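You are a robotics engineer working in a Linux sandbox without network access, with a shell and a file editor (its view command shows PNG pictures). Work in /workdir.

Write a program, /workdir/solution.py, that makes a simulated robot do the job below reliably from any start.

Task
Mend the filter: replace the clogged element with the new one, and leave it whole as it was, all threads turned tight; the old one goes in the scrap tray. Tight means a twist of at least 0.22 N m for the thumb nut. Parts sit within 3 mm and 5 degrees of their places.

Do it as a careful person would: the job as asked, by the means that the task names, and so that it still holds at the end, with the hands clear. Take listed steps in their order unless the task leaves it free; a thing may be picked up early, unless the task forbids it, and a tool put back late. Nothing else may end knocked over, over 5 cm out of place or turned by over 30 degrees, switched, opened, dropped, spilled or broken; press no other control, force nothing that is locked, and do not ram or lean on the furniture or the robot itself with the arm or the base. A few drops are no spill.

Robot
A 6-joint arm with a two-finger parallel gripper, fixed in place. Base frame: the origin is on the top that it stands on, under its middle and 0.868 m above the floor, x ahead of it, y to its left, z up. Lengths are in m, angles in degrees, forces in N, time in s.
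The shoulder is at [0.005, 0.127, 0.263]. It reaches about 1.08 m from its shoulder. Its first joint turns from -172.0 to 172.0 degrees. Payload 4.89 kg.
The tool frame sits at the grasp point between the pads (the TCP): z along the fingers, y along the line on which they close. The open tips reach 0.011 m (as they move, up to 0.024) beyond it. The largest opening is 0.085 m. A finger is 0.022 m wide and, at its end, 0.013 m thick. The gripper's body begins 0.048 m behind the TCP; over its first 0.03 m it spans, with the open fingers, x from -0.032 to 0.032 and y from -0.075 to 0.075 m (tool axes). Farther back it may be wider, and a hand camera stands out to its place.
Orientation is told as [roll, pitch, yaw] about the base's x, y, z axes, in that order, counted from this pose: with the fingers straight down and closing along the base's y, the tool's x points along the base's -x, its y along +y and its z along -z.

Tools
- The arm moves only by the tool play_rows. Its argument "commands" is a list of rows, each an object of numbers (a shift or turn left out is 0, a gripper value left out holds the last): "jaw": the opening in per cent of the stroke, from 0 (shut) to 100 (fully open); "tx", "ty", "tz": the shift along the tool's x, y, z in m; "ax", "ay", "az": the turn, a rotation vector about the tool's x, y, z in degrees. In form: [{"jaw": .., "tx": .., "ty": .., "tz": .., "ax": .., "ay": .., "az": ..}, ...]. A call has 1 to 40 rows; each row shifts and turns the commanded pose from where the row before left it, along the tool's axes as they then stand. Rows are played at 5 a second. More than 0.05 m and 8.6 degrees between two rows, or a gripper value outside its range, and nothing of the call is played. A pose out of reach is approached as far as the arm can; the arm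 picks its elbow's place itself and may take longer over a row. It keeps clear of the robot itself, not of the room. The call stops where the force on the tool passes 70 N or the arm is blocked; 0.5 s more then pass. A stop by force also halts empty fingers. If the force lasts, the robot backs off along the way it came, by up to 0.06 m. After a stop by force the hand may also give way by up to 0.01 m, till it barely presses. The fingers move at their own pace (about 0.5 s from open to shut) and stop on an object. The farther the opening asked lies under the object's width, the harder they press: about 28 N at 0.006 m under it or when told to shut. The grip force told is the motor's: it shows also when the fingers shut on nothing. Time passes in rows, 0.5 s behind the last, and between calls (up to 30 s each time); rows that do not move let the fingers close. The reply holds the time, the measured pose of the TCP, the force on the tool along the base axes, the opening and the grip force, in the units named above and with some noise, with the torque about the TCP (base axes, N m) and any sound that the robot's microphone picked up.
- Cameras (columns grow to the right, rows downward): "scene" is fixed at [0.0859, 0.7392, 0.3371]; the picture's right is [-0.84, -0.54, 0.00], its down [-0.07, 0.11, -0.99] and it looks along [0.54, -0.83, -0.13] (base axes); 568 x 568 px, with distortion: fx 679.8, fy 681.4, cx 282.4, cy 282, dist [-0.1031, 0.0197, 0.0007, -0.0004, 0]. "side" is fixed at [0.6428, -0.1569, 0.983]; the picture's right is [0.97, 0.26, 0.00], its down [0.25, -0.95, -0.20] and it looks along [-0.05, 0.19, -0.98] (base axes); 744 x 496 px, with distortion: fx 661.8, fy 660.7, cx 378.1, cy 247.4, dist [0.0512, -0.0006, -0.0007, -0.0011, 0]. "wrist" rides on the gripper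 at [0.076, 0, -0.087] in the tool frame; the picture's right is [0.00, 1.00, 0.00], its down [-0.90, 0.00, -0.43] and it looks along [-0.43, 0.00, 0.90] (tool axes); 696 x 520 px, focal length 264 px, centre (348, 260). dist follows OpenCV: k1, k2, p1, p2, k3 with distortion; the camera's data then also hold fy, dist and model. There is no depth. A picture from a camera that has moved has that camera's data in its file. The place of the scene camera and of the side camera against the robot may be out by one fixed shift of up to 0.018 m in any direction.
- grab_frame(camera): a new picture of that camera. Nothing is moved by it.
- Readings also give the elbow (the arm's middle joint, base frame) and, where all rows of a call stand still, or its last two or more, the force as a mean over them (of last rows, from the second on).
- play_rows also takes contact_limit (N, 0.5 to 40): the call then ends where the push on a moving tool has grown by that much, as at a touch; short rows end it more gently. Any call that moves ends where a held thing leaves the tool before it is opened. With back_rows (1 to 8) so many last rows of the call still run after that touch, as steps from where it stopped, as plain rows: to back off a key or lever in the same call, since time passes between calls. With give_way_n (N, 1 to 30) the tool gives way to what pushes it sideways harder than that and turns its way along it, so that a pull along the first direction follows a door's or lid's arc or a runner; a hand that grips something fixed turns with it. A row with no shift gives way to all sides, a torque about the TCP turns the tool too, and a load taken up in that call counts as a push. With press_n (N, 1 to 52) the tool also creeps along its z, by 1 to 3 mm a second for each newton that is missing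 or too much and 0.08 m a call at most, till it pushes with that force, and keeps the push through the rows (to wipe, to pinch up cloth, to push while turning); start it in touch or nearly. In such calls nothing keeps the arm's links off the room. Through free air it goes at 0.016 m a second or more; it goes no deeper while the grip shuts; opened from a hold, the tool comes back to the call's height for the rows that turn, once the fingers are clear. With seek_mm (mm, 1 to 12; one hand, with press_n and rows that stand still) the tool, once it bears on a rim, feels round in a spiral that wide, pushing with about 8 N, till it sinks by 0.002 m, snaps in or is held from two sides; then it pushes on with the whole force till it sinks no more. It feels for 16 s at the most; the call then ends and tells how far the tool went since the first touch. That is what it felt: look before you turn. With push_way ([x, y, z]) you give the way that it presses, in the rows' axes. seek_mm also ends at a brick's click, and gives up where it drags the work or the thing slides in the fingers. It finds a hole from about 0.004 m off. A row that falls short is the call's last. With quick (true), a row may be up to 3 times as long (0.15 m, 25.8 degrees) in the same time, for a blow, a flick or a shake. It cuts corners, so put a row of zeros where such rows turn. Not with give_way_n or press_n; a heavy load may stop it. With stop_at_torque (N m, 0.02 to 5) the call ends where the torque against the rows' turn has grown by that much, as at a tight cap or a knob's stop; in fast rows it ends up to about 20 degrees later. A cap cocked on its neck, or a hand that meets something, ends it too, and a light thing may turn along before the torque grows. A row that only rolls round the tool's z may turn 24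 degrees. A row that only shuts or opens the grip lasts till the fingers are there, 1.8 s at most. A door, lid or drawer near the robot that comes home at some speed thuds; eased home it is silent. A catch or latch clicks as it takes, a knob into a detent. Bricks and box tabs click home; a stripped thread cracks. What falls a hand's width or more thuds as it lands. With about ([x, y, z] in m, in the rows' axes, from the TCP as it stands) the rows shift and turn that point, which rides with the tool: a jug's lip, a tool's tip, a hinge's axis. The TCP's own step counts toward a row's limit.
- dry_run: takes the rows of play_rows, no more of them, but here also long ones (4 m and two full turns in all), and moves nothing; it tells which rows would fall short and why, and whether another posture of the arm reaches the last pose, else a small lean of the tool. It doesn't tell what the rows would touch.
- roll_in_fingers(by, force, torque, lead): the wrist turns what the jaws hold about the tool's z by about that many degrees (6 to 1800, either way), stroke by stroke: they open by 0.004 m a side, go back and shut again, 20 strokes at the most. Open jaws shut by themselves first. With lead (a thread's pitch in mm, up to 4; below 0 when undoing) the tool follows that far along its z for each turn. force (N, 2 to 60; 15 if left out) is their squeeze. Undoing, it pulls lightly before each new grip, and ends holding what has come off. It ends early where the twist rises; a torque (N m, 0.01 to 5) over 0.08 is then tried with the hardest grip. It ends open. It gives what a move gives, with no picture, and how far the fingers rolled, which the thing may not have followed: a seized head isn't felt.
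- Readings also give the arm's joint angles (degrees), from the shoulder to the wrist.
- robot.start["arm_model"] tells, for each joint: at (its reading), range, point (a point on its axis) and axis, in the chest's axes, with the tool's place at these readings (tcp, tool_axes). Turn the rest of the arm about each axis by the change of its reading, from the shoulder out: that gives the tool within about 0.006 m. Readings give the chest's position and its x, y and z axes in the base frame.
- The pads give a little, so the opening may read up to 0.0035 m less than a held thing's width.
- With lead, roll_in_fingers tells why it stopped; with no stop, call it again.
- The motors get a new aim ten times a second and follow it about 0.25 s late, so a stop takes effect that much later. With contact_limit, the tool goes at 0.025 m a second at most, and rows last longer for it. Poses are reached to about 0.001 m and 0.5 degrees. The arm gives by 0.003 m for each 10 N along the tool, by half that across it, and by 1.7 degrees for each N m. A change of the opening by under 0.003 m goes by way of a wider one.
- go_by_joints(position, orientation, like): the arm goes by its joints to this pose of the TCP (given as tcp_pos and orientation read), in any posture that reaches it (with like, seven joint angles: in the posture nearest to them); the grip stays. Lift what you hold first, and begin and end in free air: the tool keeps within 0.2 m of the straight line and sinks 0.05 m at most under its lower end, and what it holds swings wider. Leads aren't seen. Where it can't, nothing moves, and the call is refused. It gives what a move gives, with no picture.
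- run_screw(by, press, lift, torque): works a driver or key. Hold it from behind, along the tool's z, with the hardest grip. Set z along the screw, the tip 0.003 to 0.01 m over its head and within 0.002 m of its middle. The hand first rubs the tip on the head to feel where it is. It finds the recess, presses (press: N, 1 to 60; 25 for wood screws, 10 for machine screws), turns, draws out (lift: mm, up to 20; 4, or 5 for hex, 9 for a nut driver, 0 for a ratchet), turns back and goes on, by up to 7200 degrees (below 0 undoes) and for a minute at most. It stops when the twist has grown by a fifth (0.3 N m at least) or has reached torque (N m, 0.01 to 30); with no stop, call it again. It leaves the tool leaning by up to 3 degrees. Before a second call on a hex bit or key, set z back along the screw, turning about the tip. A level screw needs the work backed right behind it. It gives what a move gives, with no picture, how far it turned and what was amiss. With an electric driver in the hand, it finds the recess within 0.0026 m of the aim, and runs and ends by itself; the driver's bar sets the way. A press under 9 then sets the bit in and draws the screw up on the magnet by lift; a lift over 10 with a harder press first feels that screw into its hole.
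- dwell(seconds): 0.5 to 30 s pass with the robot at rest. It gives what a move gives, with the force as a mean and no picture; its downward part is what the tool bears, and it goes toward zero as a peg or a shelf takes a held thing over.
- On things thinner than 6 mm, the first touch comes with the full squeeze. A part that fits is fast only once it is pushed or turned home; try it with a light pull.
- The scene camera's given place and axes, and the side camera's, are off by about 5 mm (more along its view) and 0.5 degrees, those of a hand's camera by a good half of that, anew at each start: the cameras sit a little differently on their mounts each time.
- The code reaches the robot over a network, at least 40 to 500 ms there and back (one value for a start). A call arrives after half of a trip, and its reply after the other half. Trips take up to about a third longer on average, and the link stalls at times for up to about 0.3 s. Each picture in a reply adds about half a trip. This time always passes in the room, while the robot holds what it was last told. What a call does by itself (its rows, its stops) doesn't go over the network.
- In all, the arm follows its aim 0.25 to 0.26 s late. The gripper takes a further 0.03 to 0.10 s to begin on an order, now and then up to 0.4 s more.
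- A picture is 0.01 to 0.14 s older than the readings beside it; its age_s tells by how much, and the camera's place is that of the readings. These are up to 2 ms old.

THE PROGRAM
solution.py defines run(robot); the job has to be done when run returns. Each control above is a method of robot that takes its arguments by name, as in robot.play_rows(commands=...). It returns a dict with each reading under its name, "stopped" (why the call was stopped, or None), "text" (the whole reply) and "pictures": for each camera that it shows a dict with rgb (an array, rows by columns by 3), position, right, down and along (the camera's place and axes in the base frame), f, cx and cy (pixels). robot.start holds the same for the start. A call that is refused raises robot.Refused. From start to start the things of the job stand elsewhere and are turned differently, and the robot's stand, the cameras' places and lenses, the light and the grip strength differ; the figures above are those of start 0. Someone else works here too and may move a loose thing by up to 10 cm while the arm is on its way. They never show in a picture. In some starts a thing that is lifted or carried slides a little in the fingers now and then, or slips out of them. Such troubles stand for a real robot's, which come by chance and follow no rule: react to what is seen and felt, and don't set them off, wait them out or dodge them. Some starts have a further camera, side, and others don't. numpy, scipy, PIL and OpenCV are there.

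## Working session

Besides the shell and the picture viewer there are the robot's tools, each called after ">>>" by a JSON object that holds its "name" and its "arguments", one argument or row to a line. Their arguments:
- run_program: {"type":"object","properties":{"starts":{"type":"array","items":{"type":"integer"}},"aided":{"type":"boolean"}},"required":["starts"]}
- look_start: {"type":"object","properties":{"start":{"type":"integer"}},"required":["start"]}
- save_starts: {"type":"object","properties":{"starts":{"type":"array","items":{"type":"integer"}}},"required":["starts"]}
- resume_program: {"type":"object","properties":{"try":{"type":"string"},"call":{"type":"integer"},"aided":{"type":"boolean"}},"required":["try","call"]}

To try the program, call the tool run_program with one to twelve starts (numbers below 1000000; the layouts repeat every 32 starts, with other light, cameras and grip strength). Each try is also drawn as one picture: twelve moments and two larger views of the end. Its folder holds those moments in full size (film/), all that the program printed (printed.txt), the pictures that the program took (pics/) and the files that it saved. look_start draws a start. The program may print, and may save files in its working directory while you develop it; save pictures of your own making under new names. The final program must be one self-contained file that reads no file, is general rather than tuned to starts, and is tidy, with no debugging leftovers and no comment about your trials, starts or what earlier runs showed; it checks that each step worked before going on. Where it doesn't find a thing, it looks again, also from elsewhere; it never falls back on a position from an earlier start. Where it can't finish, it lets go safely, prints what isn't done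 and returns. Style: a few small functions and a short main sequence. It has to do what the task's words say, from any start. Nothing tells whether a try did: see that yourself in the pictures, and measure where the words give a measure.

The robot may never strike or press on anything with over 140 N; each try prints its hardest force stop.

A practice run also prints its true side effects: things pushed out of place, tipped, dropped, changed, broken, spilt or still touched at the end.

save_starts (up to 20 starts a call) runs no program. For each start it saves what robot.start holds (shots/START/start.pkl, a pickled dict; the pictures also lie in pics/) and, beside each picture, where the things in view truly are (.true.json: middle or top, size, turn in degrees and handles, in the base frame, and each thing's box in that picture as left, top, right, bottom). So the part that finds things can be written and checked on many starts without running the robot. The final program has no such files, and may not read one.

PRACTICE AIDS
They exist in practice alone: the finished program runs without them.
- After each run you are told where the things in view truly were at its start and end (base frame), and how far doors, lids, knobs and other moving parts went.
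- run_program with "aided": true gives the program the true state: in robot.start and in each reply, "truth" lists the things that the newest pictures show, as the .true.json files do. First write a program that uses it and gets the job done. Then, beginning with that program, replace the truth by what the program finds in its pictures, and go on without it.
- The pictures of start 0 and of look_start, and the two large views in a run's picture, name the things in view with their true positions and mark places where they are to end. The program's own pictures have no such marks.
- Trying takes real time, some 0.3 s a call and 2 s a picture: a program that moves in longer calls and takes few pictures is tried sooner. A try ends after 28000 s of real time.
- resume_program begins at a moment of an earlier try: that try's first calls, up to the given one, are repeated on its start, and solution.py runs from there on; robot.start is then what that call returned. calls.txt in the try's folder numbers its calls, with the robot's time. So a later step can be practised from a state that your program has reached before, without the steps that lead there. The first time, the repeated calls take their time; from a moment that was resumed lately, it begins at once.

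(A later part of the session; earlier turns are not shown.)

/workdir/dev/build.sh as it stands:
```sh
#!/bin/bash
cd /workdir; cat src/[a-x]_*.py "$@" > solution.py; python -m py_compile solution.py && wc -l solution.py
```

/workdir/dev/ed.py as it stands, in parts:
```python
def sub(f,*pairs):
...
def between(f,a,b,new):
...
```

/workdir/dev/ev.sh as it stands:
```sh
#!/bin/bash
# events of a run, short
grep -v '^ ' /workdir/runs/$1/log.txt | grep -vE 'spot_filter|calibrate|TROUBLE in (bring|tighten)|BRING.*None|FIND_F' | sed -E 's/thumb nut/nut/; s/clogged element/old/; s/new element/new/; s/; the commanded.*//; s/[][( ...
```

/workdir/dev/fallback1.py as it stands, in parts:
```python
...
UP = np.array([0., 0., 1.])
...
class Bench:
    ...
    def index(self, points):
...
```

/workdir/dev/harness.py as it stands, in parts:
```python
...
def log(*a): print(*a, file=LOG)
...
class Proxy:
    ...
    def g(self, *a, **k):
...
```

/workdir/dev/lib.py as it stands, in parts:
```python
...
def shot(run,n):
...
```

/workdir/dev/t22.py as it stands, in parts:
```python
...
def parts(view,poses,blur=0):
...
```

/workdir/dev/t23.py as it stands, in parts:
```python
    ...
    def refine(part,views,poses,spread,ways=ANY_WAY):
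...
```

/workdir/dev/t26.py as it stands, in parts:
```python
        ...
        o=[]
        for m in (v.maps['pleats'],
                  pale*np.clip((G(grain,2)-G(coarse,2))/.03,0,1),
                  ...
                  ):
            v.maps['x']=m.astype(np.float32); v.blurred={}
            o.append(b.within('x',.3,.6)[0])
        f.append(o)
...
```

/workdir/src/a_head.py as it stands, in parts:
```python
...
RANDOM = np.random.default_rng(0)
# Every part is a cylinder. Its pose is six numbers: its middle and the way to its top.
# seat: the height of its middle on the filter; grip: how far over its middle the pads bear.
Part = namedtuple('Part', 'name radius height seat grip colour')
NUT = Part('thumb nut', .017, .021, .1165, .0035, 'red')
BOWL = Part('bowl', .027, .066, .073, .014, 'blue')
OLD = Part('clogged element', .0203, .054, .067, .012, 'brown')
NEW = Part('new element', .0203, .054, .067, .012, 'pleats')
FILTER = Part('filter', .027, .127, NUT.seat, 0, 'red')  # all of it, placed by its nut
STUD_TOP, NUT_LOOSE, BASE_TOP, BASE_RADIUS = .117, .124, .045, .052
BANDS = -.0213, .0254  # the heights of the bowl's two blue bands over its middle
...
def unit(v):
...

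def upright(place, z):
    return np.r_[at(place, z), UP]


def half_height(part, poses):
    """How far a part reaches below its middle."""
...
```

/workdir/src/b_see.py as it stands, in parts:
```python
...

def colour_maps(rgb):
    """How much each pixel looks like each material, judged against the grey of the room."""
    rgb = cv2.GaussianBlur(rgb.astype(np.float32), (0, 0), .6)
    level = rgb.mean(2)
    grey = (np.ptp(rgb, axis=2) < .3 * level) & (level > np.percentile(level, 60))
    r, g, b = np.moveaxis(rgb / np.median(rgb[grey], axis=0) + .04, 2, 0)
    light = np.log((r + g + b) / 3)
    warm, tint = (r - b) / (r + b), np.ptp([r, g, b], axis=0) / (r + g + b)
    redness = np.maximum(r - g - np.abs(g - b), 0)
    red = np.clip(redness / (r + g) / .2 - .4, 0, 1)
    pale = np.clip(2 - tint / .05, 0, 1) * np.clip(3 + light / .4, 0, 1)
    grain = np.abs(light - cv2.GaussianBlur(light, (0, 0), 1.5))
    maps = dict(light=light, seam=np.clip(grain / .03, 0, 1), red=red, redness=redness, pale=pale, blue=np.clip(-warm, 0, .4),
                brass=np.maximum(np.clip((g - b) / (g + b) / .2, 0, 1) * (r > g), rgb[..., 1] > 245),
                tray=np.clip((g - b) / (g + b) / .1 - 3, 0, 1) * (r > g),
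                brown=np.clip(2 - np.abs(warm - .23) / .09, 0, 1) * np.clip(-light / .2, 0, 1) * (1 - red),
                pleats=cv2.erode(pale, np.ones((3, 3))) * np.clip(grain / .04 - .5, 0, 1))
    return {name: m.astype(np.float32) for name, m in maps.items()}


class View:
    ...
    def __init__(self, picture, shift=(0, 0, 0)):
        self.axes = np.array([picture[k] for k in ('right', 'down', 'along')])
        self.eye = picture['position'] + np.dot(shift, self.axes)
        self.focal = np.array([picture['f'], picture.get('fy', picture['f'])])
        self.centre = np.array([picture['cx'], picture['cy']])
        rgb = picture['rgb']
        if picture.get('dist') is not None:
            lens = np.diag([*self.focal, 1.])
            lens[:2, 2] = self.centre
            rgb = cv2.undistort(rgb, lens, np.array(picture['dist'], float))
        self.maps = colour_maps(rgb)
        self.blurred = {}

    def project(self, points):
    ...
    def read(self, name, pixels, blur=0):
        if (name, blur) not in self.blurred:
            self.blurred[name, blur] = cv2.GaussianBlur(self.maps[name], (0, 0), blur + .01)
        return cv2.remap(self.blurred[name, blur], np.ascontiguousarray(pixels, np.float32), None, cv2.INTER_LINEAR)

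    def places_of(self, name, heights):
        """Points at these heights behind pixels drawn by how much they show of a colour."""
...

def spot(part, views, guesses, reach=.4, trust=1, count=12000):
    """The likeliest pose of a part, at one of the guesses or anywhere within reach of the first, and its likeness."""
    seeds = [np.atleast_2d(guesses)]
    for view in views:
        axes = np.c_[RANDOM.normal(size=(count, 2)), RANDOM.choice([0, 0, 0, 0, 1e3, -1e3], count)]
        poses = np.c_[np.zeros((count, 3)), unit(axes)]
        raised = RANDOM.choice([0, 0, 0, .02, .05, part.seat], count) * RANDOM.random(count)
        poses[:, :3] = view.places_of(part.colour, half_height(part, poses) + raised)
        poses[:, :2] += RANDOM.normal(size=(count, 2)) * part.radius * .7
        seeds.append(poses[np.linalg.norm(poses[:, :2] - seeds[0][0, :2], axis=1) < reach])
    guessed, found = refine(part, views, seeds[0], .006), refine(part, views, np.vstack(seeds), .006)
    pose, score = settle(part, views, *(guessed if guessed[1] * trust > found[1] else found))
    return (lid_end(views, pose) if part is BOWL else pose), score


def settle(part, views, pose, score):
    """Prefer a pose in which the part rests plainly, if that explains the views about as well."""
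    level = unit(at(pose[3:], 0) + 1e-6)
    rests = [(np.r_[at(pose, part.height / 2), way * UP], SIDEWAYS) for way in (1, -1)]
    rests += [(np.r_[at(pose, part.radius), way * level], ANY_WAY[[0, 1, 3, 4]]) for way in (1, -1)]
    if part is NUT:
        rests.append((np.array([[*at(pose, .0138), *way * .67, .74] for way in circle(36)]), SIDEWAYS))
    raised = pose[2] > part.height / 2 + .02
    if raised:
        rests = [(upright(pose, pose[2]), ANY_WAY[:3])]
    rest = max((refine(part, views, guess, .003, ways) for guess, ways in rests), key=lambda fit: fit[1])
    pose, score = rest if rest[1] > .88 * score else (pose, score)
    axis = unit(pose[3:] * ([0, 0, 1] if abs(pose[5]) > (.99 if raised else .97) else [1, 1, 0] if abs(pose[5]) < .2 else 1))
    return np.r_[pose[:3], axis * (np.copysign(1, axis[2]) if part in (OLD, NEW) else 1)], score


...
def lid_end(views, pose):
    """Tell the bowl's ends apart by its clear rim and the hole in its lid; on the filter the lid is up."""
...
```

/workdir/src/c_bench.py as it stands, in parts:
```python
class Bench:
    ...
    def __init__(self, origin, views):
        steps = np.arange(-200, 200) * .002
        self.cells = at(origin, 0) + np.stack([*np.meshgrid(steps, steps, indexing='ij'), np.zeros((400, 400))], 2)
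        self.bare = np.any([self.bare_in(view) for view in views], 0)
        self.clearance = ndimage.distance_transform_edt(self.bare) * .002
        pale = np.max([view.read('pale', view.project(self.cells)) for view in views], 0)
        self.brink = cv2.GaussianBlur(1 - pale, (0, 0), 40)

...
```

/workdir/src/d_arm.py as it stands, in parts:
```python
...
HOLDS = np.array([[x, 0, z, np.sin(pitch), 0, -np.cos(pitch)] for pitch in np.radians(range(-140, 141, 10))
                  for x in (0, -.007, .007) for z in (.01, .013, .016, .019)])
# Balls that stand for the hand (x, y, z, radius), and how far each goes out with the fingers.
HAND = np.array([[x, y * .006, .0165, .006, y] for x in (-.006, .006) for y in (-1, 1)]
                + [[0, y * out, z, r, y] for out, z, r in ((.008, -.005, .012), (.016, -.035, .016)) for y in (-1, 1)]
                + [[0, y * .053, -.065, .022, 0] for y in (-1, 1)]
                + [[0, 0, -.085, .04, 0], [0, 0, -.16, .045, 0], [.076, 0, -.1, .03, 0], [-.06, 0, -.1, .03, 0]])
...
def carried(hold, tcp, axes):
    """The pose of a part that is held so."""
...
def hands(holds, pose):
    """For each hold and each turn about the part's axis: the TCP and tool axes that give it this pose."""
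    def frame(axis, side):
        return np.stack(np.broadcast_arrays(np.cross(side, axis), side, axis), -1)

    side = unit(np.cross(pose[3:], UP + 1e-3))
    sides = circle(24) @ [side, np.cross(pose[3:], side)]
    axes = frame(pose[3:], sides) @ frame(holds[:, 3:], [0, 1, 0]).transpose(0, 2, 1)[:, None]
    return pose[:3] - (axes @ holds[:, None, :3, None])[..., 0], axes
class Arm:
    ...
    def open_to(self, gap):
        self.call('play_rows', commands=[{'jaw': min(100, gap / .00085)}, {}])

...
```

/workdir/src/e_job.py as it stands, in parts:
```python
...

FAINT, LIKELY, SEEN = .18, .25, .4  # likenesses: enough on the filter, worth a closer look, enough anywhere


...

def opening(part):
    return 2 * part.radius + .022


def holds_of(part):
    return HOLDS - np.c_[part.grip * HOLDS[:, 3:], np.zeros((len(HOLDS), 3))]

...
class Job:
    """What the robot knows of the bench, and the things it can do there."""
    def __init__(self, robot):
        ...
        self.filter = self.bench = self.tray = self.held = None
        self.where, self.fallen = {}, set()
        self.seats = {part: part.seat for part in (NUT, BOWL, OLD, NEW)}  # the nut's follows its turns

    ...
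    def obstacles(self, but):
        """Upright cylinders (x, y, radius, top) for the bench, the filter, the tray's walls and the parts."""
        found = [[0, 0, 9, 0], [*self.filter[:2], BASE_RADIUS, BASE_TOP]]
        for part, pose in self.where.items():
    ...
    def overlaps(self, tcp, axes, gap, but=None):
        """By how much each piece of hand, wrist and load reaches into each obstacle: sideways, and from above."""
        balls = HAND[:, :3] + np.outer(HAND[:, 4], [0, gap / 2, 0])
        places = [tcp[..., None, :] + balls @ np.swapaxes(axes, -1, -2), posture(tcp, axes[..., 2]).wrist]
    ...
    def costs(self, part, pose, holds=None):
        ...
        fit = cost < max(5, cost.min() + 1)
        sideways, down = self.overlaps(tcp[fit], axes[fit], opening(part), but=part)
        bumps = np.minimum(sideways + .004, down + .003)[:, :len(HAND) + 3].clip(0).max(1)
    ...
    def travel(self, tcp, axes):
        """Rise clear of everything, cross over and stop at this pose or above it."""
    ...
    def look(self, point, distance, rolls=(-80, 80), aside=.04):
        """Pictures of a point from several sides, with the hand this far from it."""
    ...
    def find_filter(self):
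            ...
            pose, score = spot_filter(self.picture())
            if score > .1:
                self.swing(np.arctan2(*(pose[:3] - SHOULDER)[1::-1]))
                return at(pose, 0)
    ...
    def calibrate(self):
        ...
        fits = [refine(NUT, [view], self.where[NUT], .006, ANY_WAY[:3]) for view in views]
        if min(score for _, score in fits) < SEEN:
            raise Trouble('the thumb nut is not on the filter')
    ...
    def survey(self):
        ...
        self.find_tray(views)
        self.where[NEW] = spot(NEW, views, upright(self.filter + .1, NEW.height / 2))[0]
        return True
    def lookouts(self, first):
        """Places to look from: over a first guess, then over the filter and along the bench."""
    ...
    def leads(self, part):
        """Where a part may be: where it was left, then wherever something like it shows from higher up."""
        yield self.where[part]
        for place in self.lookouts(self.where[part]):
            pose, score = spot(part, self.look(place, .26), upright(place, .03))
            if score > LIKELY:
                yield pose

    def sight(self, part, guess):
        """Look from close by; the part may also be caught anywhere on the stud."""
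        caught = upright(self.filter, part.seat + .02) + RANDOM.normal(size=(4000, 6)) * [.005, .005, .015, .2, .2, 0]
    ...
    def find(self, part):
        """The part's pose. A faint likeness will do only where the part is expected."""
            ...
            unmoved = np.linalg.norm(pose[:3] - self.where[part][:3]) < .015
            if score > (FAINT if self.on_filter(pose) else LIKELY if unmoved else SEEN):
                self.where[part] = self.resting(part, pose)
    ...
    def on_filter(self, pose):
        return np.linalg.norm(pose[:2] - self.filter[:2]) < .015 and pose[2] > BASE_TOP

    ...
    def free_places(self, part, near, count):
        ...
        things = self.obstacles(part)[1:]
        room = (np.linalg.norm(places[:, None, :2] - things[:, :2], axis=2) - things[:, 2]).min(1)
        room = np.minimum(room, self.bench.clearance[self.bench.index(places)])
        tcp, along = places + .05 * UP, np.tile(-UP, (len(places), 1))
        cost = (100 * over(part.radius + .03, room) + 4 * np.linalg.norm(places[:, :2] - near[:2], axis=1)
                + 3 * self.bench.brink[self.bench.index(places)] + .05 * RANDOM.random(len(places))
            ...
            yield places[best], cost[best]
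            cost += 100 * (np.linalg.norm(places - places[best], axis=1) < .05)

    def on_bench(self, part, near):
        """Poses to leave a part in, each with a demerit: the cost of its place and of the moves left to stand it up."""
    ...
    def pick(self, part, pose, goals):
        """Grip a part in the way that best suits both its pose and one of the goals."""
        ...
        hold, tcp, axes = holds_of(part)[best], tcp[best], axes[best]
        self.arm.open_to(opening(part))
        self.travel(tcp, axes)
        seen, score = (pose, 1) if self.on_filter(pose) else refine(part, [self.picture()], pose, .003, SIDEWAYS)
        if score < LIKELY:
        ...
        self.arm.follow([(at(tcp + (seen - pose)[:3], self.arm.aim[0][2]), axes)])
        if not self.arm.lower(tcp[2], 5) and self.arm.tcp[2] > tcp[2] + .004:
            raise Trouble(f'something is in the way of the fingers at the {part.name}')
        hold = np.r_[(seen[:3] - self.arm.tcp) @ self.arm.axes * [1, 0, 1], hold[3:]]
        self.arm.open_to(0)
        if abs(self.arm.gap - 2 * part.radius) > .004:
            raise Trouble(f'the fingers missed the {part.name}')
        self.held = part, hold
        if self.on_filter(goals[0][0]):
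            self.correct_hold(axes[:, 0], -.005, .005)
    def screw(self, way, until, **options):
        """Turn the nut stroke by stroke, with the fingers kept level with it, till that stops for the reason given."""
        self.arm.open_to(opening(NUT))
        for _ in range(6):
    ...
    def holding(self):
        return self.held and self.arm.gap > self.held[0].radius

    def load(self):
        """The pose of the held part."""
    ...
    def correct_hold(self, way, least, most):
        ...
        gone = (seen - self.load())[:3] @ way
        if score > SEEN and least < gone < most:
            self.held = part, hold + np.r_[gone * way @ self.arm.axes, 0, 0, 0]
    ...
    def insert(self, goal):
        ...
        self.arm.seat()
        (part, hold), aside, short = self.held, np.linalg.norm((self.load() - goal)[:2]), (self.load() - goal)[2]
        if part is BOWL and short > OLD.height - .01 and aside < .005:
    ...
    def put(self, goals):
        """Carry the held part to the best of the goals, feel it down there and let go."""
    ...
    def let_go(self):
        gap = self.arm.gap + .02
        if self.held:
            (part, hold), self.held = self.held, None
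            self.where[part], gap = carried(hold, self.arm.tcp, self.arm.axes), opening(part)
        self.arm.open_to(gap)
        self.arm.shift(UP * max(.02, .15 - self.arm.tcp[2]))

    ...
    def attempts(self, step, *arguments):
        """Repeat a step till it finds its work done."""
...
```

```bash
cd /workdir && cp -r src dev/src_029 && python3 - <<'EOF'
exec(open('dev/ed.py').read())
f='src/b_see.py'
sub(f,"""    grain = np.abs(light - cv2.GaussianBlur(light, (0, 0), 1.5))
""","""    grain, edges = np.abs(light - blurred(light, 1.5)), np.abs(blurred(light, 1.5) - blurred(light, 3))
""",
"""                pleats=cv2.erode(pale, np.ones((3, 3))) * np.clip(grain / .04 - .5, 0, 1))""",
"""                pleats=pale * np.clip(blurred(grain - 1.4 * edges, 2) / .02, 0, 1))""",
"""    rgb = cv2.GaussianBlur(rgb.astype(np.float32), (0, 0), .6)
""","""    rgb = blurred(rgb.astype(np.float32), .6)
""",
"""def colour_maps(rgb):""","""def blurred(image, by):
    return cv2.GaussianBlur(image, (0, 0), by + .01)


def colour_maps(rgb):""",
"""        self.blurred = {}
""","""        self.softened = {}
""",
"""        if (name, blur) not in self.blurred:
            self.blurred[name, blur] = cv2.GaussianBlur(self.maps[name], (0, 0), blur + .01)
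        return cv2.remap(self.blurred[name, blur],""","""        if (name, blur) not in self.softened:
            self.softened[name, blur] = blurred(self.maps[name], blur)
        return cv2.remap(self.softened[name, blur],""")
between(f,'def spot(part','def settle(','''def spot(part, views, guesses, reach=.4, trust=1, but=(), count=12000):
    """The likeliest pose of a part and its likeness: at a guess, or within reach of the first but away from some places."""
    guesses, steps = np.atleast_2d(guesses), np.arange(-reach, reach, .006)
    seeds = [upright(guesses[0, :2] + (x, y), part.height / 2) for x in steps for y in steps]
    for view in views:
        axes = unit(np.c_[RANDOM.normal(size=(count, 2)), RANDOM.choice([0, 0, 0, 0, 1e3, -1e3], count)])
        raised = RANDOM.choice([0, 0, 0, .02, .05, part.seat], count) * RANDOM.random(count)
        places = view.places_of(part.colour, half_height(part, np.c_[axes, axes]) + raised)
        seeds.append(np.c_[places + RANDOM.normal(size=(count, 3)) * part.radius * [.7, .7, 0], axes])
    seeds = np.vstack([guesses, *seeds])
    seeds = seeds[apart(seeds, guesses[0]) < reach]
    for place in but:
        seeds = seeds[apart(seeds, place) > .03]
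    guessed, found = refine(part, views, guesses, .006), refine(part, views, seeds, .006)
    pose, score = settle(part, views, *(guessed if guessed[1] * trust > found[1] else found))
    return (lid_end(views, pose) if part is BOWL else pose), score


''')
sub(f,"part.radius * [.7, .7, 0]","[.7, .7, 0] * part.radius")
sub('src/a_head.py',"""def upright(""","""def apart(a, b):
    \"\"\"The distance between places, seen from above.\"\"\"
    return np.linalg.norm(a[..., :2] - b[..., :2], axis=-1)


def upright(""")
sub('src/c_bench.py',"cv2.GaussianBlur(1 - pale, (0, 0), 40)","blurred(1 - pale, 40)","cv2.GaussianBlur(light, (0, 0), 1.5)","blurred(light, 1.5)")
EOF
cat dev/ed.py; sed -n '/^def spot(/,/^def settle/p' src/b_see.py | tail -8
export OMP_NUM_THREADS=1; (python3 dev/t23.py 0 > dev/o0.txt & python3 dev/t23.py 1 > dev/o1.txt; wait); cat dev/o0.txt dev/o1.txt
```

```text
def sub(f,*pairs):
    f='/workdir/'+f; s=open(f).read()
    for a,b in zip(pairs[::2],pairs[1::2]):
        assert s.count(a)==1,(s.count(a),a)
        s=s.replace(a,b)
    open(f,'w').write(s)
def between(f,a,b,new):
    f='/workdir/'+f; s=open(f).read(); i=s.index(a); j=s.index(b,i) if b else len(s)
    open(f,'w').write(s[:i]+new+s[j:])
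    for place in but:
        seeds = seeds[apart(seeds, place) > .03]
    guessed, found = refine(part, views, guesses, .006), refine(part, views, seeds, .006)
    pose, score = settle(part, views, *(guessed if guessed[1] * trust > found[1] else found))
    return (lid_end(views, pose) if part is BOWL else pose), score


def settle(part, views, pose, score):
109 true 1.01 false 0.65 0.0 | 1.01 7 1.0 ;; Traceback (most recent call last):
  File "/workdir/dev/t23.py", line 20, in <module>
    p,s=spot(NEW,vs,upright(fil,.027))
        ~~~~^^^^^^^^^^^^^^^^^^^^^^^^^^
  File "src/b_see.py", line 171, in spot
    guessed, found = refine(part, views, guesses, .006), refine(part, views, seeds, .006)
                                                         ~~~~~~^^^^^^^^^^^^^^^^^^^^^^^^^^
  File "src/b_see.py", line 141, in refine
    poses = poses[np.argsort(-score(poses, size))[:max(3, int(size * 2e4))]]
                              ~~~~~^^^^^^^^^^^^^
  File "src/b_see.py", line 137, in score
    return np.mean([likeness(part, v, poses, blur) for v, blur in zip(views, blurs)], 0) * (1 - sunk)
                    ~~~~~~~~^^^^^^^^^^^^^^^^^^^^^^
  File "src/b_see.py", line 125, in likeness
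    bore = end_on * hole.mean(np.tanh(-hole.step('light') / .6))
                                       ~~~~~~~~~^^^^^^^^^
  File "src/b_see.py", line 88, in step
    return self.beside(name, -1) - self.beside(name, 1)
           ~~~~~~~~~~~^^^^^^^^^^
  File "src/b_see.py", line 85, in beside
    return self.view.read(name, self.points + steps * (1 + self.blur) * self.out, self.blur)
           ~~~~~~~~~~~~~~^^^^^^^^^^^^^^^^^^^^^^^^^^^^^^^^^^^^^^^^^^^^^^^^^^^^^^^^^^^^^^^^^^^
  File "src/b_see.py", line 51, in read
    return cv2.remap(self.softened[name, blur], np.ascontiguousarray(pixels, np.float32), None, cv2.INTER_LINEAR)
           ~~~~~~~~~^^^^^^^^^^^^^^^^^^^^^^^^^^^^^^^^^^^^^^^^^^^^^^^^^^^^^^^^^^^^^^^^^^^^^^^^^^^^^^^^^^^^^^^^^^^^^
cv2.error: OpenCV(4.12.0) /io/opencv/modules/imgproc/src/imgwarp.cpp:1713: error: (-215:Assertion failed) dst.cols < SHRT_MAX && dst.rows < SHRT_MAX && src.cols < SHRT_MAX && src.rows < SHRT_MAX in function 'remap'

Traceback (most recent call last):
  File "/workdir/dev/t23.py", line 18, in <module>
    fp,fs=spot(NEW,vs,upright(fil,.027))
          ~~~~^^^^^^^^^^^^^^^^^^^^^^^^^^
  File "src/b_see.py", line 171, in spot
    guessed, found = refine(part, views, guesses, .006), refine(part, views, seeds, .006)
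                                                         ~~~~~~^^^^^^^^^^^^^^^^^^^^^^^^^^
  File "/workdir/dev/t23.py", line 17, in refine
    return _r(part,views,poses,spread,ways)
  File "src/b_see.py", line 141, in refine
    poses = poses[np.argsort(-score(poses, size))[:max(3, int(size * 2e4))]]
                              ~~~~~^^^^^^^^^^^^^
  File "src/b_see.py", line 137, in score
    return np.mean([likeness(part, v, poses, blur) for v, blur in zip(views, blurs)], 0) * (1 - sunk)
                    ~~~~~~~~^^^^^^^^^^^^^^^^^^^^^^
  File "src/b_see.py", line 125, in likeness
    bore = end_on * hole.mean(np.tanh(-hole.step('light') / .6))
                                       ~~~~~~~~~^^^^^^^^^
  File "src/b_see.py", line 88, in step
    return self.beside(name, -1) - self.beside(name, 1)
           ~~~~~~~~~~~^^^^^^^^^^
  File "src/b_see.py", line 85, in beside
    return self.view.read(name, self.points + steps * (1 + self.blur) * self.out, self.blur)
           ~~~~~~~~~~~~~~^^^^^^^^^^^^^^^^^^^^^^^^^^^^^^^^^^^^^^^^^^^^^^^^^^^^^^^^^^^^^^^^^^^
  File "src/b_see.py", line 51, in read
    return cv2.remap(self.softened[name, blur], np.ascontiguousarray(pixels, np.float32), None, cv2.INTER_LINEAR)
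           ~~~~~~~~~^^^^^^^^^^^^^^^^^^^^^^^^^^^^^^^^^^^^^^^^^^^^^^^^^^^^^^^^^^^^^^^^^^^^^^^^^^^^^^^^^^^^^^^^^^^^^
cv2.error: OpenCV(4.12.0) /io/opencv/modules/imgproc/src/imgwarp.cpp:1713: error: (-215:Assertion failed) dst.cols < SHRT_MAX && dst.rows < SHRT_MAX && src.cols < SHRT_MAX && src.rows < SHRT_MAX in function 'remap'
```

```bash
cd /workdir && python3 - <<'EOF'
exec(open('dev/ed.py').read())
f='src/b_see.py'
between(f,'def spot(part','def settle(','''def scatter(part, view, count=12000):
    """Random poses of a part, standing, lying or raised, where a view shows its colour."""
    axes = unit(np.c_[RANDOM.normal(size=(count, 2)), RANDOM.choice([0, 0, 0, 0, 1e3, -1e3], count)])
    raised = RANDOM.choice([0, 0, 0, .02, .05, part.seat], count) * RANDOM.random(count)
    places = view.places_of(part.colour, half_height(part, np.c_[axes, axes]) + raised)
    return np.c_[places + RANDOM.normal(size=(count, 3)) * [.7, .7, 0] * part.radius, axes]


def spot(part, views, guesses, reach=.4, trust=1, but=()):
    """A part's likeliest pose and its likeness: at a guess, or within reach of the first but not at certain places."""
    guesses, steps = np.atleast_2d(guesses), np.arange(-reach, reach, .006)
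    standing = np.array([upright(guesses[0, :2] + (x, y), part.height / 2) for x in steps for y in steps])
    seeds = [guesses]
    for poses in standing, np.vstack([scatter(part, view) for view in views]):
        allowed = np.all([apart(poses, guesses[0]) < reach, *(apart(poses, place) > .03 for place in but)], 0)
        seeds.append(np.vstack([guesses[0], poses[allowed]]))
    fits = [refine(part, views, poses, .006) for poses in seeds]
    pose, score = settle(part, views, *fits[np.argmax(np.multiply([score for _, score in fits], [trust, 1, 1]))])
    return (lid_end(views, pose) if part is BOWL else pose), score


''')
EOF
export OMP_NUM_THREADS=1; time (python3 dev/t23.py 0 > dev/o0.txt & python3 dev/t23.py 1 > dev/o1.txt; wait); cat dev/o0.txt dev/o1.txt
```

```text
98 true 1.01 false 0.49 0.0 | 0.97 1 1.0 ;; 135 true 0.94 false 0.48 0.0 | 0.86 1 1.0 ;; 138 true 0.77 false 0.57 0.0 | 0.76 6 1.0 ;; 140 true 0.59 false 0.33 0.9 | 0.57 5 1.0 ;; 144 true 0.94 false 0.47 0.0 | 0.91 2 1.0 ;; 147 true 1.04 false 0.52 0.0 | 1.04 1 1.0 ;; 149 true 1.03 false 0.54 0.0 | 1.03 2 1.0 ;; 152 true 1.10 false 0.51 0.0 | 1.07 0 1.0 ;; 155 true 0.78 false 0.52 0.0 | 0.73 2 1.0 ;; 157 true 1.14 false 0.62 0.0 | 1.12 2 1.0 ;; 159 true 0.85 false 0.57 0.0 | 0.86 4 1.0 ;; 161 true 0.97 false 0.54 0.0 | 0.92 0 1.0 ;; 163 true 0.59 false 0.48 0.0 | 0.54 3 1.0 ;; 165 true 0.94 false 0.52 0.0 | 0.92 6 1.0 ;; 173 true 0.95 false 0.42 0.0 | 0.93 1 1.0 ;; 177 true 1.18 false 0.66 0.0 | 1.14 3 1.0 ;; 109 true 1.01 false 0.67 0.0 | 1.02 7 1.0 ;; 134 true 0.85 false 0.59 0.0 | 0.79 2 1.0 ;; 136 true 0.96 false 0.63 0.4 | 0.98 7 1.0 ;; 139 true 0.79 false 0.45 0.0 | 0.78 7 1.0 ;; 143 true 0.82 false 0.42 0.0 | 0.85 7 1.0 ;; 146 true 0.85 false 0.53 0.0 | 0.85 1 1.0 ;; 148 true 1.11 false 0.59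 0.0 | 1.00 1 1.0 ;; 151 true 0.82 false 0.37 0.0 | 0.79 1 1.0 ;; 154 true 1.14 false 0.53 0.0 | 1.03 2 1.0 ;; 156 true 0.86 false 0.61 0.5 | 0.81 1 1.0 ;; 158 true 0.87 false 0.59 0.0 | 0.84 2 1.0 ;; 160 true 0.80 false 0.48 0.0 | 0.80 1 1.0 ;; 162 true 0.65 false 0.35 0.0 | 0.66 9 1.0 ;; 164 true 0.88 false 0.42 0.0 | 0.88 6 1.0 ;; 169 true 0.89 false 0.54 0.0 | 0.83 1 1.0 ;; 174 true 1.14 false 0.54 0.0 | 1.04 1 1.0 ;; 
real	4m9.974s
user	7m38.908s
sys	0m14.763s
```

```bash
cd /workdir && export OMP_NUM_THREADS=1; (python3 dev/t24.py 0 & python3 dev/t24.py 1; wait); python3 dev/t25.py | tr '|' '\n' | grep -v falsec | tr '\n' '|'
```

```text
false t98 .09 -.19 .45 .16 -.23 .18 | false 135 .10 -.19 .44 .15 -.25 .13 | false 138 .09 -.23 .56 .13 -.23 .27 | false 140 .43 -.65 .00 .39 -.55 .00 | false 144 .12 -.15 .19 .10 -.14 .29 | false 147 .10 -.22 .49 .15 -.25 .17 | false 149 .13 -.21 .22 .09 -.15 .47 | false 152 .25 -.68 .75 .32 -.70 .17 | false 155 .19 -.68 .63 .24 -.73 .18 | false 157 .11 -.21 .32 .09 -.15 .52 | false 159 .09 -.20 .57 .17 -.26 .20 | false 161 .10 -.26 .54 .12 -.25 .21 | false 162 .31 -.49 .30 .33 -.59 .00 | false 163 .26 -.58 .61 .22 -.52 .04 | false 165 .29 -.63 .65 .25 -.62 .09 | false 173 .12 -.13 .17 .10 -.14 .26 | false 177 .13 -.17 .34 .09 -.16 .57 | false 109 .17 -.22 .39 .09 -.17 .57 | false 134 .19 -.49 .72 .36 -.79 .00 | false 136 .10 -.20 .58 .14 -.26 .21 | false 139 .11 -.12 .25 .12 -.18 .30 | false 143 .11 -.14 .17 .09 -.10 .22 | false 146 .14 -.18 .31 .12 -.19 .53 | false 148 .11 -.22 .53 .15 -.22 .30 | false 151 .17 -.60 .39 .38 -.66 .00 | false 154 .11 -.23 .49 .12 -.23 .24 | false 156 .29 -.67 .63 .43 -.67 .04 | false 158 .11 -.22 .50 .14 -.27 .33 | false 160 .11 -.18 .46 .15 -.28 .13 | false 162 .33 -.53 .32 .34 -.59 .00 | false 164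 .26 -.68 .57 .33 -.56 .06 | false 169 .15 -.22 .19 .09 -.15 .51 | false 174 .13 -.21 .57 .18 -.22 .21 | true t66 .16 -.07 .13 .30 -.03 .38 | true 152 .14 -.03 .71 .14 .11 .22 | true 152 .20 -.11 .98 .16 -.39 .47 | true 152 .17 -.25 .49 .24 -.12 .95 | true 152 .19 -.08 .90 .17 -.28 .59 | true 152 .10 -.30 .75 .21 -.08 .92 | true 160 .20 .02 .29 .24 -.08 .65 | true 160 .23 -.11 .91 .13 -.15 .61 | true 161 .24 -.13 .59 .11 .12 .38 | true 161 .16 -.14 .61 .23 -.15 .99 | true 161 .15 -.36 .81 .21 -.13 .93 | |
```

View /workdir/dev/o.png

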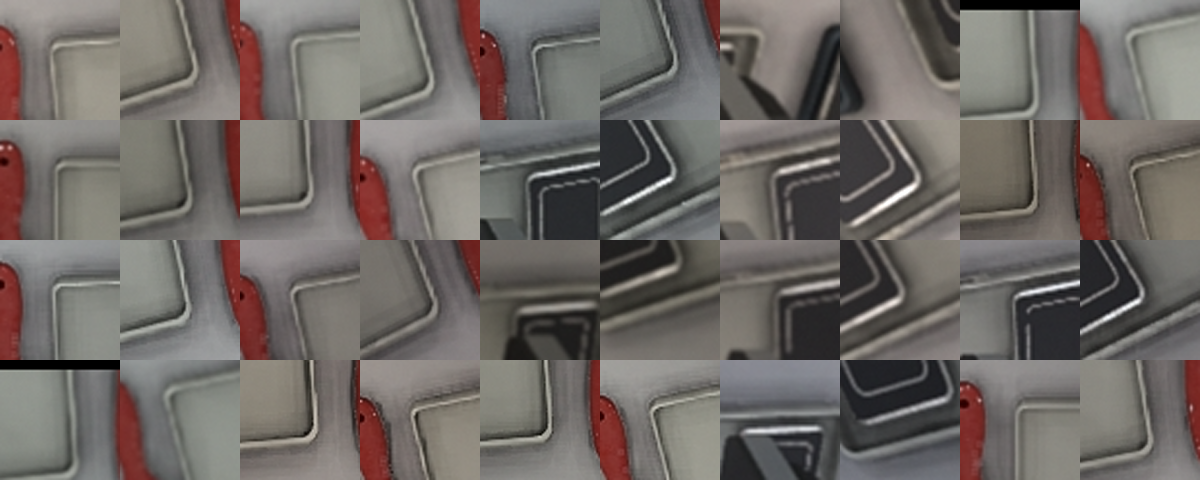

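```bash
cd /workdir && python3 - <<'EOF'
s=open('dev/t26.py').read()
i=s.index("        for m in ("); j=s.index("):\n            v.maps['x']")
s=s[:i]+"        P=v.maps['pleats']\n        for m in (P,ndimage.grey_opening(P,5),ndimage.grey_opening(P,7),ndimage.grey_opening(P,9),ndimage.grey_opening(P,11),ndimage.grey_erosion(P,5)"+s[j:]
s=s.replace('v.blurred={}','v.softened={}')
open('dev/t26.py','w').write(s)
EOF
OMP_NUM_THREADS=1 python3 dev/t26.py
```

```text
false
[[0.   0.   0.   0.   0.   0.  ]
 [0.19 0.08 0.04 0.   0.   0.03]
 [0.35 0.26 0.15 0.04 0.   0.08]
 [0.42 0.38 0.26 0.1  0.04 0.14]
 [0.48 0.45 0.36 0.18 0.11 0.2 ]]
falseclose
[[0. 0. 0. 0. 0. 0.]
 [0. 0. 0. 0. 0. 0.]
 [0. 0. 0. 0. 0. 0.]
 [0. 0. 0. 0. 0. 0.]
 [0. 0. 0. 0. 0. 0.]]
true
[[0.25 0.23 0.21 0.18 0.15 0.13]
 [0.47 0.43 0.39 0.34 0.21 0.22]
 [0.73 0.69 0.66 0.62 0.57 0.53]
 [0.84 0.82 0.8  0.77 0.73 0.6 ]
 [0.87 0.86 0.85 0.84 0.82 0.73]]
```

```bash
cd /workdir && python3 - <<'EOF'
exec(open('dev/ed.py').read())
sub('src/b_see.py',"pleats=pale * np.clip(blurred(grain - 1.4 * edges, 2) / .02, 0, 1))","pleats=ndimage.grey_opening(pale * np.clip(blurred(grain - 1.4 * edges, 2) / .02, 0, 1), 9))")
sub('src/a_head.py',"""# seat: the height of its middle on the filter; grip: how far over its middle the pads bear.
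Part = namedtuple('Part', 'name radius height seat grip colour')
NUT = Part('thumb nut', .017, .021, .1165, .0035, 'red')
BOWL = Part('bowl', .027, .066, .073, .014, 'blue')
OLD = Part('clogged element', .0203, .054, .067, .012, 'brown')
NEW = Part('new element', .0203, .054, .067, .012, 'pleats')
FILTER = Part('filter', .027, .127, NUT.seat, 0, 'red')  # all of it, placed by its nut
""","""# seat: the height of its middle on the filter; grip: how far over its middle the pads bear;
# sure: the likeness from which it is taken to be seen, even where it isn't expected.
Part = namedtuple('Part', 'name radius height seat grip colour sure')
NUT = Part('thumb nut', .017, .021, .1165, .0035, 'red', .52)
BOWL = Part('bowl', .027, .066, .073, .014, 'blue', .32)
OLD = Part('clogged element', .0203, .054, .067, .012, 'brown', .4)
NEW = Part('new element', .0203, .054, .067, .012, 'pleats', .4)
FILTER = Part('filter', .027, .127, NUT.seat, 0, 'red', .1)  # all of it, placed by its nut
""")
f='src/d_arm.py'
sub(f,"""                  for x in (0, -.007, .007) for z in (.01, .013, .016, .019)])
""","""                  for x in (0, -.007, .007) for z in (.01, .013, .016, .019)]
                 + [[0, 0, .01, 0, y, 0] for y in (-1, 1)])
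""",
"""frame(holds[:, 3:], [0, 1, 0]).transpose(0, 2, 1)""","""frame(holds[:, 3:], np.where(holds[:, 4:5], [1, 0, 0], [0, 1, 0])).transpose(0, 2, 1)""")
f='src/e_job.py'
sub(f,"""def opening(part):
    return 2 * part.radius + .022
""","""def width(part, holds):
    \"\"\"A part is held by its sides, or else end to end.\"\"\"
    return np.where(holds[..., 4], part.height, 2 * part.radius)
""",
"part.grip * HOLDS[:, 3:], np","part.grip * HOLDS[:, 3:] * [1, 0, 1], np",
"        self.where, self.fallen = {}, set()\n","        self.where, self.fallen, self.felt = {}, set(), []\n",
"""for the bench, the filter, the tray's walls and the parts.\"\"\"
        found = [[0, 0, 9, 0], [*self.filter[:2], BASE_RADIUS, BASE_TOP]]""",
"""for the bench, the filter, what was felt, the parts and the tray.\"\"\"
        found = [[0, 0, 9, 0], [*self.filter[:2], BASE_RADIUS, BASE_TOP], *self.felt]""",
"HAND[:, :3] + np.outer(HAND[:, 4], [0, gap / 2, 0])","HAND[:, :3] + np.multiply.outer(gap, np.outer(HAND[:, 4], [0, .5, 0]))",
"self.overlaps(tcp[fit], axes[fit], opening(part), but=part)","self.overlaps(tcp[fit], axes[fit], width(part, holds)[fit.nonzero()[0]] + PLAY, but=part)",
"""        self.arm.open_to(opening(part))
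        self.travel(tcp, axes)
""","""        self.arm.open_to(width(part, hold) + PLAY)
        self.travel(tcp, axes)
""",
"""tcp[2] + .004:
            raise""","""tcp[2] + .004:
            tips = [self.arm.tcp + axes @ [0, side * (self.arm.gap / 2 + .006), .016] for side in (-1, 1)]
            self.felt += [[*tip[:2], .008, tip[2]] for tip in tips]
            raise""",
"abs(self.arm.gap - 2 * part.radius) > .004","abs(self.arm.gap - width(part, hold)) > .004",
"""        self.held = part, hold
        if self.on_filter(goals""","""        self.held, self.felt = (part, hold), []
        if self.on_filter(goals""",
"self.arm.open_to(opening(NUT))","self.arm.open_to(2 * NUT.radius + PLAY)",
"""        gap = self.arm.gap + .02
        if self.held:
            (part, hold), self.held = self.held, None
            self.where[part], gap = carried(hold, self.arm.tcp, self.arm.axes), opening(part)
        self.arm.open_to(gap)
""","""        gap = self.arm.gap
        if self.held:
            (part, hold), self.held = self.held, None
            self.where[part], gap = carried(hold, self.arm.tcp, self.arm.axes), width(part, hold)
        self.arm.open_to(gap + PLAY)
""",
"""FAINT, LIKELY, SEEN = .18, .25, .4  # likenesses: enough on the filter, worth a closer look, enough anywhere
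""","""FAINT, LIKELY, CLEAR = .18, .25, .4  # likenesses: enough on the filter, worth a closer look, fit to measure by
PLAY = .022  # how much wider than a part the fingers open
""",
"min(score for _, score in fits) < SEEN","min(score for _, score in fits) < CLEAR",
"if score > SEEN and least","if score > CLEAR and least",
"LIKELY if unmoved else SEEN","LIKELY if unmoved else part.sure",
"""        yield self.where[part]
        for place in self.lookouts(self.where[part]):
            pose, score = spot(part, self.look(place, .26), upright(place, .03))
            if score > LIKELY:
                yield pose
""","""        yield self.where[part]
        tried = []
        for place in self.lookouts(self.where[part]):
            pose, score = spot(part, self.look(place, .26), upright(place, .03), but=tried)
            if score > FAINT:
                yield pose
                tried.append(pose)
""",
"upright(self.filter + .1, NEW.height / 2)","upright(self.filter, NEW.height / 2)",
"if score > .1:\n                self.swing","if score > FILTER.sure:\n                self.swing",
"np.linalg.norm(pose[:2] - self.filter[:2]) < .015","apart(pose, self.filter) < .015",
"(np.linalg.norm(places[:, None, :2] - things[:, :2], axis=2) - things[:, 2])","(apart(places[:, None], things) - things[:, 2])",
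"4 * np.linalg.norm(places[:, :2] - near[:2], axis=1)","4 * apart(places, near)",
"(np.linalg.norm(places - places[best], axis=1) < .05)","(apart(places, places[best]) < .05)",
"np.linalg.norm((self.load() - goal)[:2])","apart(self.load(), goal)",
)
sub('src/d_arm.py',"min(100, gap / .00085)","min(100., float(gap) / .00085)")
EOF
grep -n "opening(\|SEEN" src/*.py dev/harness.py dev/drop*.py; ls dev/*.py | tr '\n' ' '
```

```text
src/b_see.py:24:                pleats=ndimage.grey_opening(pale * np.clip(blurred(grain - 1.4 * edges, 2) / .02, 0, 1), 9))
src/c_bench.py:18:        even = ndimage.binary_opening((view.read('pale', pixels) > .5) & ~edges, iterations=2)
dev/aid1.py dev/base.py dev/crop.py dev/drop.py dev/drop2.py dev/ed.py dev/fallback1.py dev/harness.py dev/hold.py dev/lib.py dev/mont.py dev/p1.py dev/p2.py dev/p3.py dev/p4.py dev/p5.py dev/p6.py dev/summ.py dev/t1.py dev/t10.py dev/t11.py dev/t2.py dev/t20.py dev/t21.py dev/t22.py dev/t23.py dev/t24.py dev/t25.py dev/t26.py dev/t27.py dev/t28.py dev/t3.py dev/t4.py dev/t5.py dev/t6.py dev/t7.py dev/t8.py dev/t9.py dev/torq.py dev/torq2.py dev/x1.py dev/x2.py dev/x3.py 
```

```bash
cd /workdir && python3 - <<'EOF'
exec(open('dev/ed.py').read())
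sub('src/e_job.py',"self.held and self.arm.gap > self.held[0].radius","self.held and self.arm.gap > width(*self.held) / 2")
EOF
cat > dev/e2e.py <<'EOF'


# ======== dev: lays each part down and makes the side grips look blocked
def _run(robot):
    job = Job(robot)
    job.attempts(job.survey)
    for part in NUT, BOWL, NEW:
        job.attempts(job.bring, part, 'bench')
        pose = job.find(part)
        goals = [(g, d) for g, d in job.on_bench(part, pose) if abs(g[5]) < .1]
        job.pick(part, pose, goals); job.put(goals)
        pose = job.find(part)
        side = np.cross(pose[3:], UP)
        job.felt = [[*(pose[:3] + s * side * (part.radius + .017))[:2], .008, .03] for s in (-1, 1)]
        log('BLOCKED', part.name)
        job.attempts(job.bring, part, 'bench')
EOF
dev/build.sh dev/harness.py dev/e2e.py
```

```text
971 solution.py
```

>>> {"name": "run_program", "arguments": {
  "starts": [162],
  "aided": true
}}

```text
start 162: the program crashed; ended at 507 s after 117 calls; force stops 0; side effects: none; picture: runs/030_start162/film.png
truly, at the start (base frame, m): element middle [0.437, 0.003, 0.027], turned -120.0 degrees; filter bowl middle [0.65, 0.035, 0.073], turned -180.0 degrees; thumb nut middle [0.65, 0.035, 0.116], turned -180.0 degrees; clogged element middle [0.65, 0.035, 0.067], turned -180.0 degrees; scrap tray top [0.82, 0.04, 0.004], turned -180.0 degrees; gauge lift lever middle [0.442, -0.371, 0.148], turned to -0.0 degrees (shut 0.0, open 50.0); sanding block middle [0.45, -0.18, 0.015], turned -176.0 degrees; gauge plunger middle [0.49, -0.39, 0.069], slid to -0.0 (shut 0.0, open 0.026); chip brush middle [0.605, -0.225, 0.008], turned -90.0 degrees; sponge middle [0.29, -0.18, 0.016]
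truly, at the end (base frame, m): element middle [0.437, 0.003, 0.027], turned -120.0 degrees; filter bowl middle [0.522, 0.012, 0.033], turned -175.0 degrees; thumb nut middle [0.579, -0.053, 0.011], turned 82.0 degrees; clogged element middle [0.65, 0.035, 0.067], turned -180.0 degrees; scrap tray top [0.82, 0.04, 0.004], turned -180.0 degrees; sanding block middle [0.45, -0.18, 0.015], turned -176.0 degrees; chip brush middle [0.605, -0.225, 0.008], turned -90.0 degrees; top tool cabinet drawer middle [0.665, 0.009, -0.169], slid to 0.0 (shut 0.0, open 0.375); scrap tray middle [0.82, 0.04, 0.011], turned -180.0 degrees; sponge middle [0.29, -0.18, 0.016]; outfeed tray middle [0.76, -0.2, 0.007], turned 180.0 degrees; engraved plate middle [0.835, -0.2, 0.008], turned -179.0 degrees; second tool cabinet drawer middle [0.665, 0.009, -0.268], slid to 0.0 (shut 0.0, open 0.375); gauge lift lever middle [0.442, -0.371, 0.148], turned to -0.0 degrees (shut 0.0, open 50.0); gauge plunger middle [0.49, -0.39, 0.069], slid to -0.0 (shut 0.0, open 0.026)
truly, parts that move: gauge lift lever turns from 0 (shut) to 50 (open) degrees: -0 at the start, -0 to -0 on the way, -0 at the end; gauge plunger slides from 0 (shut) to 26 (open) mm: -0 at the start, -0 to -0 on the way, -0 at the end; top tool cabinet drawer slides from 0 (shut) to 375 (open) mm: 0 at the start, 0 to 0 on the way, 0 at the end; second tool cabinet drawer slides from 0 (shut) to 375 (open) mm: 0 at the start, 0 to 0 on the way, 0 at the end; third tool cabinet drawer slides from 0 (shut) to 375 (open) mm: 0 at the start, 0 to 0 on the way, 0 at the end
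Traceback (most recent call last):
  File "solution.py", line 954, in run
    try: _run(Proxy(robot))
         ~~~~^^^^^^^^^^^^^^
  File "solution.py", line 966, in _run
    job.pick(part, pose, goals); job.put(goals)
    ~~~~~~~~^^^^^^^^^^^^^^^^^^^
  File "solution.py", line 940, in g
    try: r = f(self, *a, **k)
             ~^^^^^^^^^^^^^^^
  File "solution.py", line 730, in pick
    raise Trouble(f'the {part.name} has moved')
<run_path>.Trouble: the bowl has moved
```

```bash
cd /workdir && dev/ev.sh 030_start162 | grep -v "^ \|File\|Traceback"
```

```text
SPOT new 14 16 .434 .001 .022 0 0 1.0 .89 err -2.7 -1.9 -4.5 tilt 0/0 7s
SURVEY .65 .036 0 shift -.8 .3 .2 err -.4 1.2 .5 tilt 0/0
SPOT nut 18 20 .649 .036 .115 0 0 1.0 .88 err -.9 .7 -1.0 tilt 0/0 7s
UNSCREW None
PUT .539 .012 .009 .003 -.003 1.0 .1 .1 -14.7
SPOT nut 36 38 .539 .012 .01 0 0 1.0 .84 err .2 .5 -.5 tilt 0/0 9s
BRING nut bench True
SPOT nut 40 42 .539 .012 .01 0 0 1.0 .8 err -.3 .7 -.5 tilt 0/0 7s
FIT pick nut 45 1.7 1.4 0 .8 err 1.4 2.1 -.5 tilt 0/0
PICK nut .3 -39.9 45.1 hold .002 0 .02 -.643 0 -.766 err 1.8 .9 -.5 tilt 0/1
PUT .537 .012 .015 .002 -1.0 -.005 0 50.1 -90.0
SPOT nut 55 57 .536 .012 .017 .01 -1.0 0 .75 err 1.0 1.1 0 tilt 90/90 8s
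BLOCKED nut
SPOT nut 59 61 .536 .013 .017 -.012 -1.0 0 .72 err .7 1.6 0 tilt 90/90 9s
FIT pick nut 64 .7 -.2 0 .74 err 1.4 1.3 0 tilt 90/90
PICK nut .1 -14.6 -.6 hold .001 0 .01 0 -1.0 0 err 1.2 .9 -.2 tilt 90/90
PUT .528 -.037 .018 0 -1.0 -.003 .2 .1 .0
SPOT nut 74 76 .525 -.036 .017 .017 -1.0 0 .73 err .4 0 0 tilt 90/90 7s
FIT pick nut 79 -.4 .7 0 .83 err 0 .7 0 tilt 90/90
PICK nut -.5 40.0 -89.2 hold .01 0 .019 -.766 0 -.643 err .5 .7 .3 tilt 90/90
PUT .578 -.052 .011 0 -.002 1.0 .1 -49.8 -45.2
SPOT nut 89 91 .579 -.053 .01 0 0 1.0 .83 err -.3 -.1 -.5 tilt 0/0 8s
BRING nut bench True
SPOT bowl 93 95 .65 .035 .072 0 0 1.0 .31 err -.3 -.1 -1.0 tilt 0/0 3s
PICK bowl 0 0 -15.2 hold .001 0 .025 0 0 -1.0 err -.6 -.6 .4 tilt 0/0
PUT .52 .012 .033 -.002 0 1.0 0 -.3 -14.7
SPOT bowl 108 110 .523 .012 .033 0 0 1.0 .63 err 1.1 -.3 0 tilt 0/0 4s
BRING bowl bench True
SPOT bowl 112 114 .523 .012 .033 0 0 1.0 .59 err .7 -.5 0 tilt 0/0 3s
FIT pick bowl 117 -1.3 1.5 0 .18 err -.6 1.0 0 tilt 0/0
TROUBLE in pick the bowl has moved
<run_path>.Trouble: the bowl has moved
```

```bash
cd /workdir && cat > dev/t29.py <<'EOF'
exec(open('dev/lib.py').read())
G={}; ims=[]
for r in sorted(glob.glob('runs/02[1-9]*')+glob.glob('runs/03*')):
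    for l in open(r+'/log.txt'):
        m=re.match(r'FIT pick (.*?) \[(\d+)\] (\[.*?\]) ([\d.]+) err (\[.*?\]) tilt (\d+)/(\d+)',l)
        if not m: continue
        err=np.array(eval(m[5])); d=np.array(eval(m[3])); moved=np.linalg.norm(err-d)>12
        G.setdefault((m[1],'MOVED' if moved else 'there'),[]).append(float(m[4]))
        if not moved and float(m[4])<.33:
            print(r[5:],l.strip()); p,v,T=shot(r,int(m[2])); ims.append(cv2.resize(p['rgb'][100:420,148:548],None,fx=.7,fy=.7))
for k in sorted(G): print(k,len(G[k]),np.sort(G[k])[:8] if k[1]=='there' else np.sort(G[k])[::-1][:8],np.median(G[k]))
ims=ims[-15:]; ims+=[ims[0]*0]*(-len(ims)%5)
cv2.imwrite('dev/o.png',np.vstack([np.hstack(ims[i:i+5]) for i in range(0,len(ims),5)])[...,::-1])
EOF
python3 dev/t29.py
```

```text
Traceback (most recent call last):
  File "/workdir/dev/t29.py", line 4, in <module>
    for l in open(r+'/log.txt'):
             ~~~~^^^^^^^^^^^^^^
FileNotFoundError: [Errno 2] No such file or directory: 'runs/021_start98/log.txt'
```

View /workdir/dev/o.png

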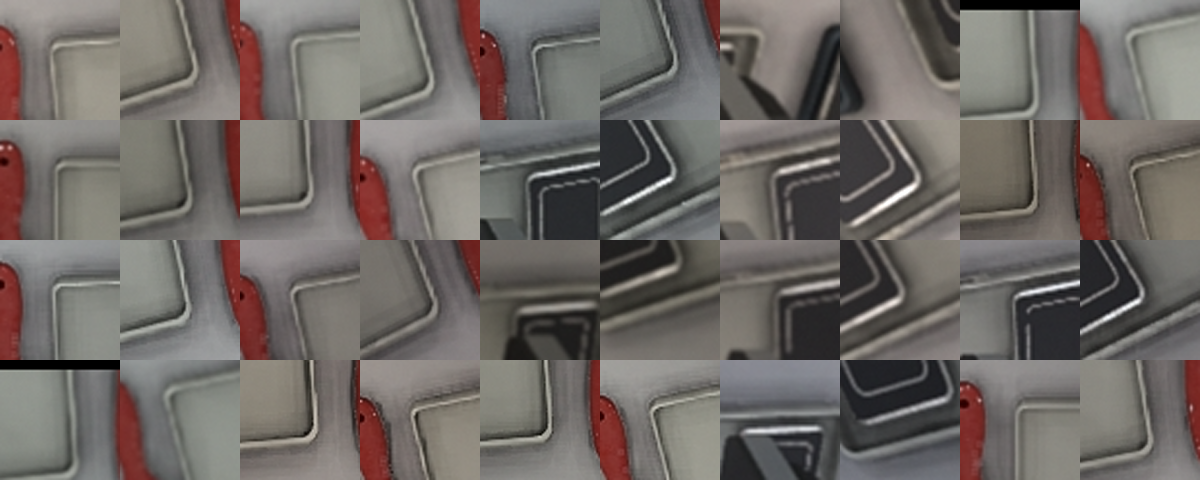

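```bash
cd /workdir && sed -i "s#sorted(glob.glob('runs/02\[1-9\]\*')+glob.glob('runs/03\*'))#[os.path.dirname(f) for f in sorted(glob.glob('runs/0[2-9]*/log.txt'))]#" dev/t29.py && python3 dev/t29.py
```

```text
027_start151 FIT pick bowl [69] [-1.3, 2.1, 0.0] 0.07 err [-0.7, -0.7, -0.2] tilt 0/13
027_start151 FIT pick bowl [79] [-2.4, -0.0, 0.0] 0.07 err [-1.8, 0.3, 0.4] tilt 0/13
027_start151 FIT pick bowl [89] [-1.2, 0.6, 0.0] 0.09 err [-1.7, -0.7, 0.5] tilt 0/13
027_start151 FIT pick bowl [99] [1.2, -1.1, 0.0] 0.03 err [1.3, -1.0, -0.7] tilt 0/13
027_start151 FIT pick bowl [109] [-0.3, -2.2, 0.0] 0.04 err [0.3, -2.3, -0.5] tilt 0/13
027_start151 FIT pick bowl [119] [-0.4, 0.7, 0.0] 0.04 err [-0.3, 0.4, -0.1] tilt 0/13
027_start151 FIT pick bowl [129] [-2.1, 0.6, 0.0] 0.08 err [-1.2, 0.1, 0.9] tilt 0/13
028_start156 FIT pick bowl [188] [0.1, 3.6, 0.0] 0.21 err [0.9, 7.4, -1.0] tilt 90/90
029_start164 FIT pick clogged element [107] [-0.1, -4.6, 0.0] 0.27 err [0.1, -5.0, -3.0] tilt 0/171
030_start162 FIT pick bowl [117] [-1.3, 1.5, 0.0] 0.18 err [-0.6, 1.0, 0.0] tilt 0/0
('bowl', 'MOVED') 1 [0.] 0.0
('bowl', 'there') 67 [0.03 0.04 0.04 0.07 0.07 0.08 0.09 0.18] 0.78
('clogged element', 'there') 4 [0.27 0.69 0.72 0.99] 0.705
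('new element', 'MOVED') 15 [0.69 0.16 0.15 0.13 0.13 0.12 0.12 0.11] 0.11
('new element', 'there') 45 [0.37 0.42 0.43 0.54 0.54 0.54 0.55 0.55] 0.82
('thumb nut', 'MOVED') 3 [0. 0. 0.] 0.0
('thumb nut', 'there') 51 [0.54 0.55 0.55 0.55 0.56 0.56 0.57 0.57] 0.87
```

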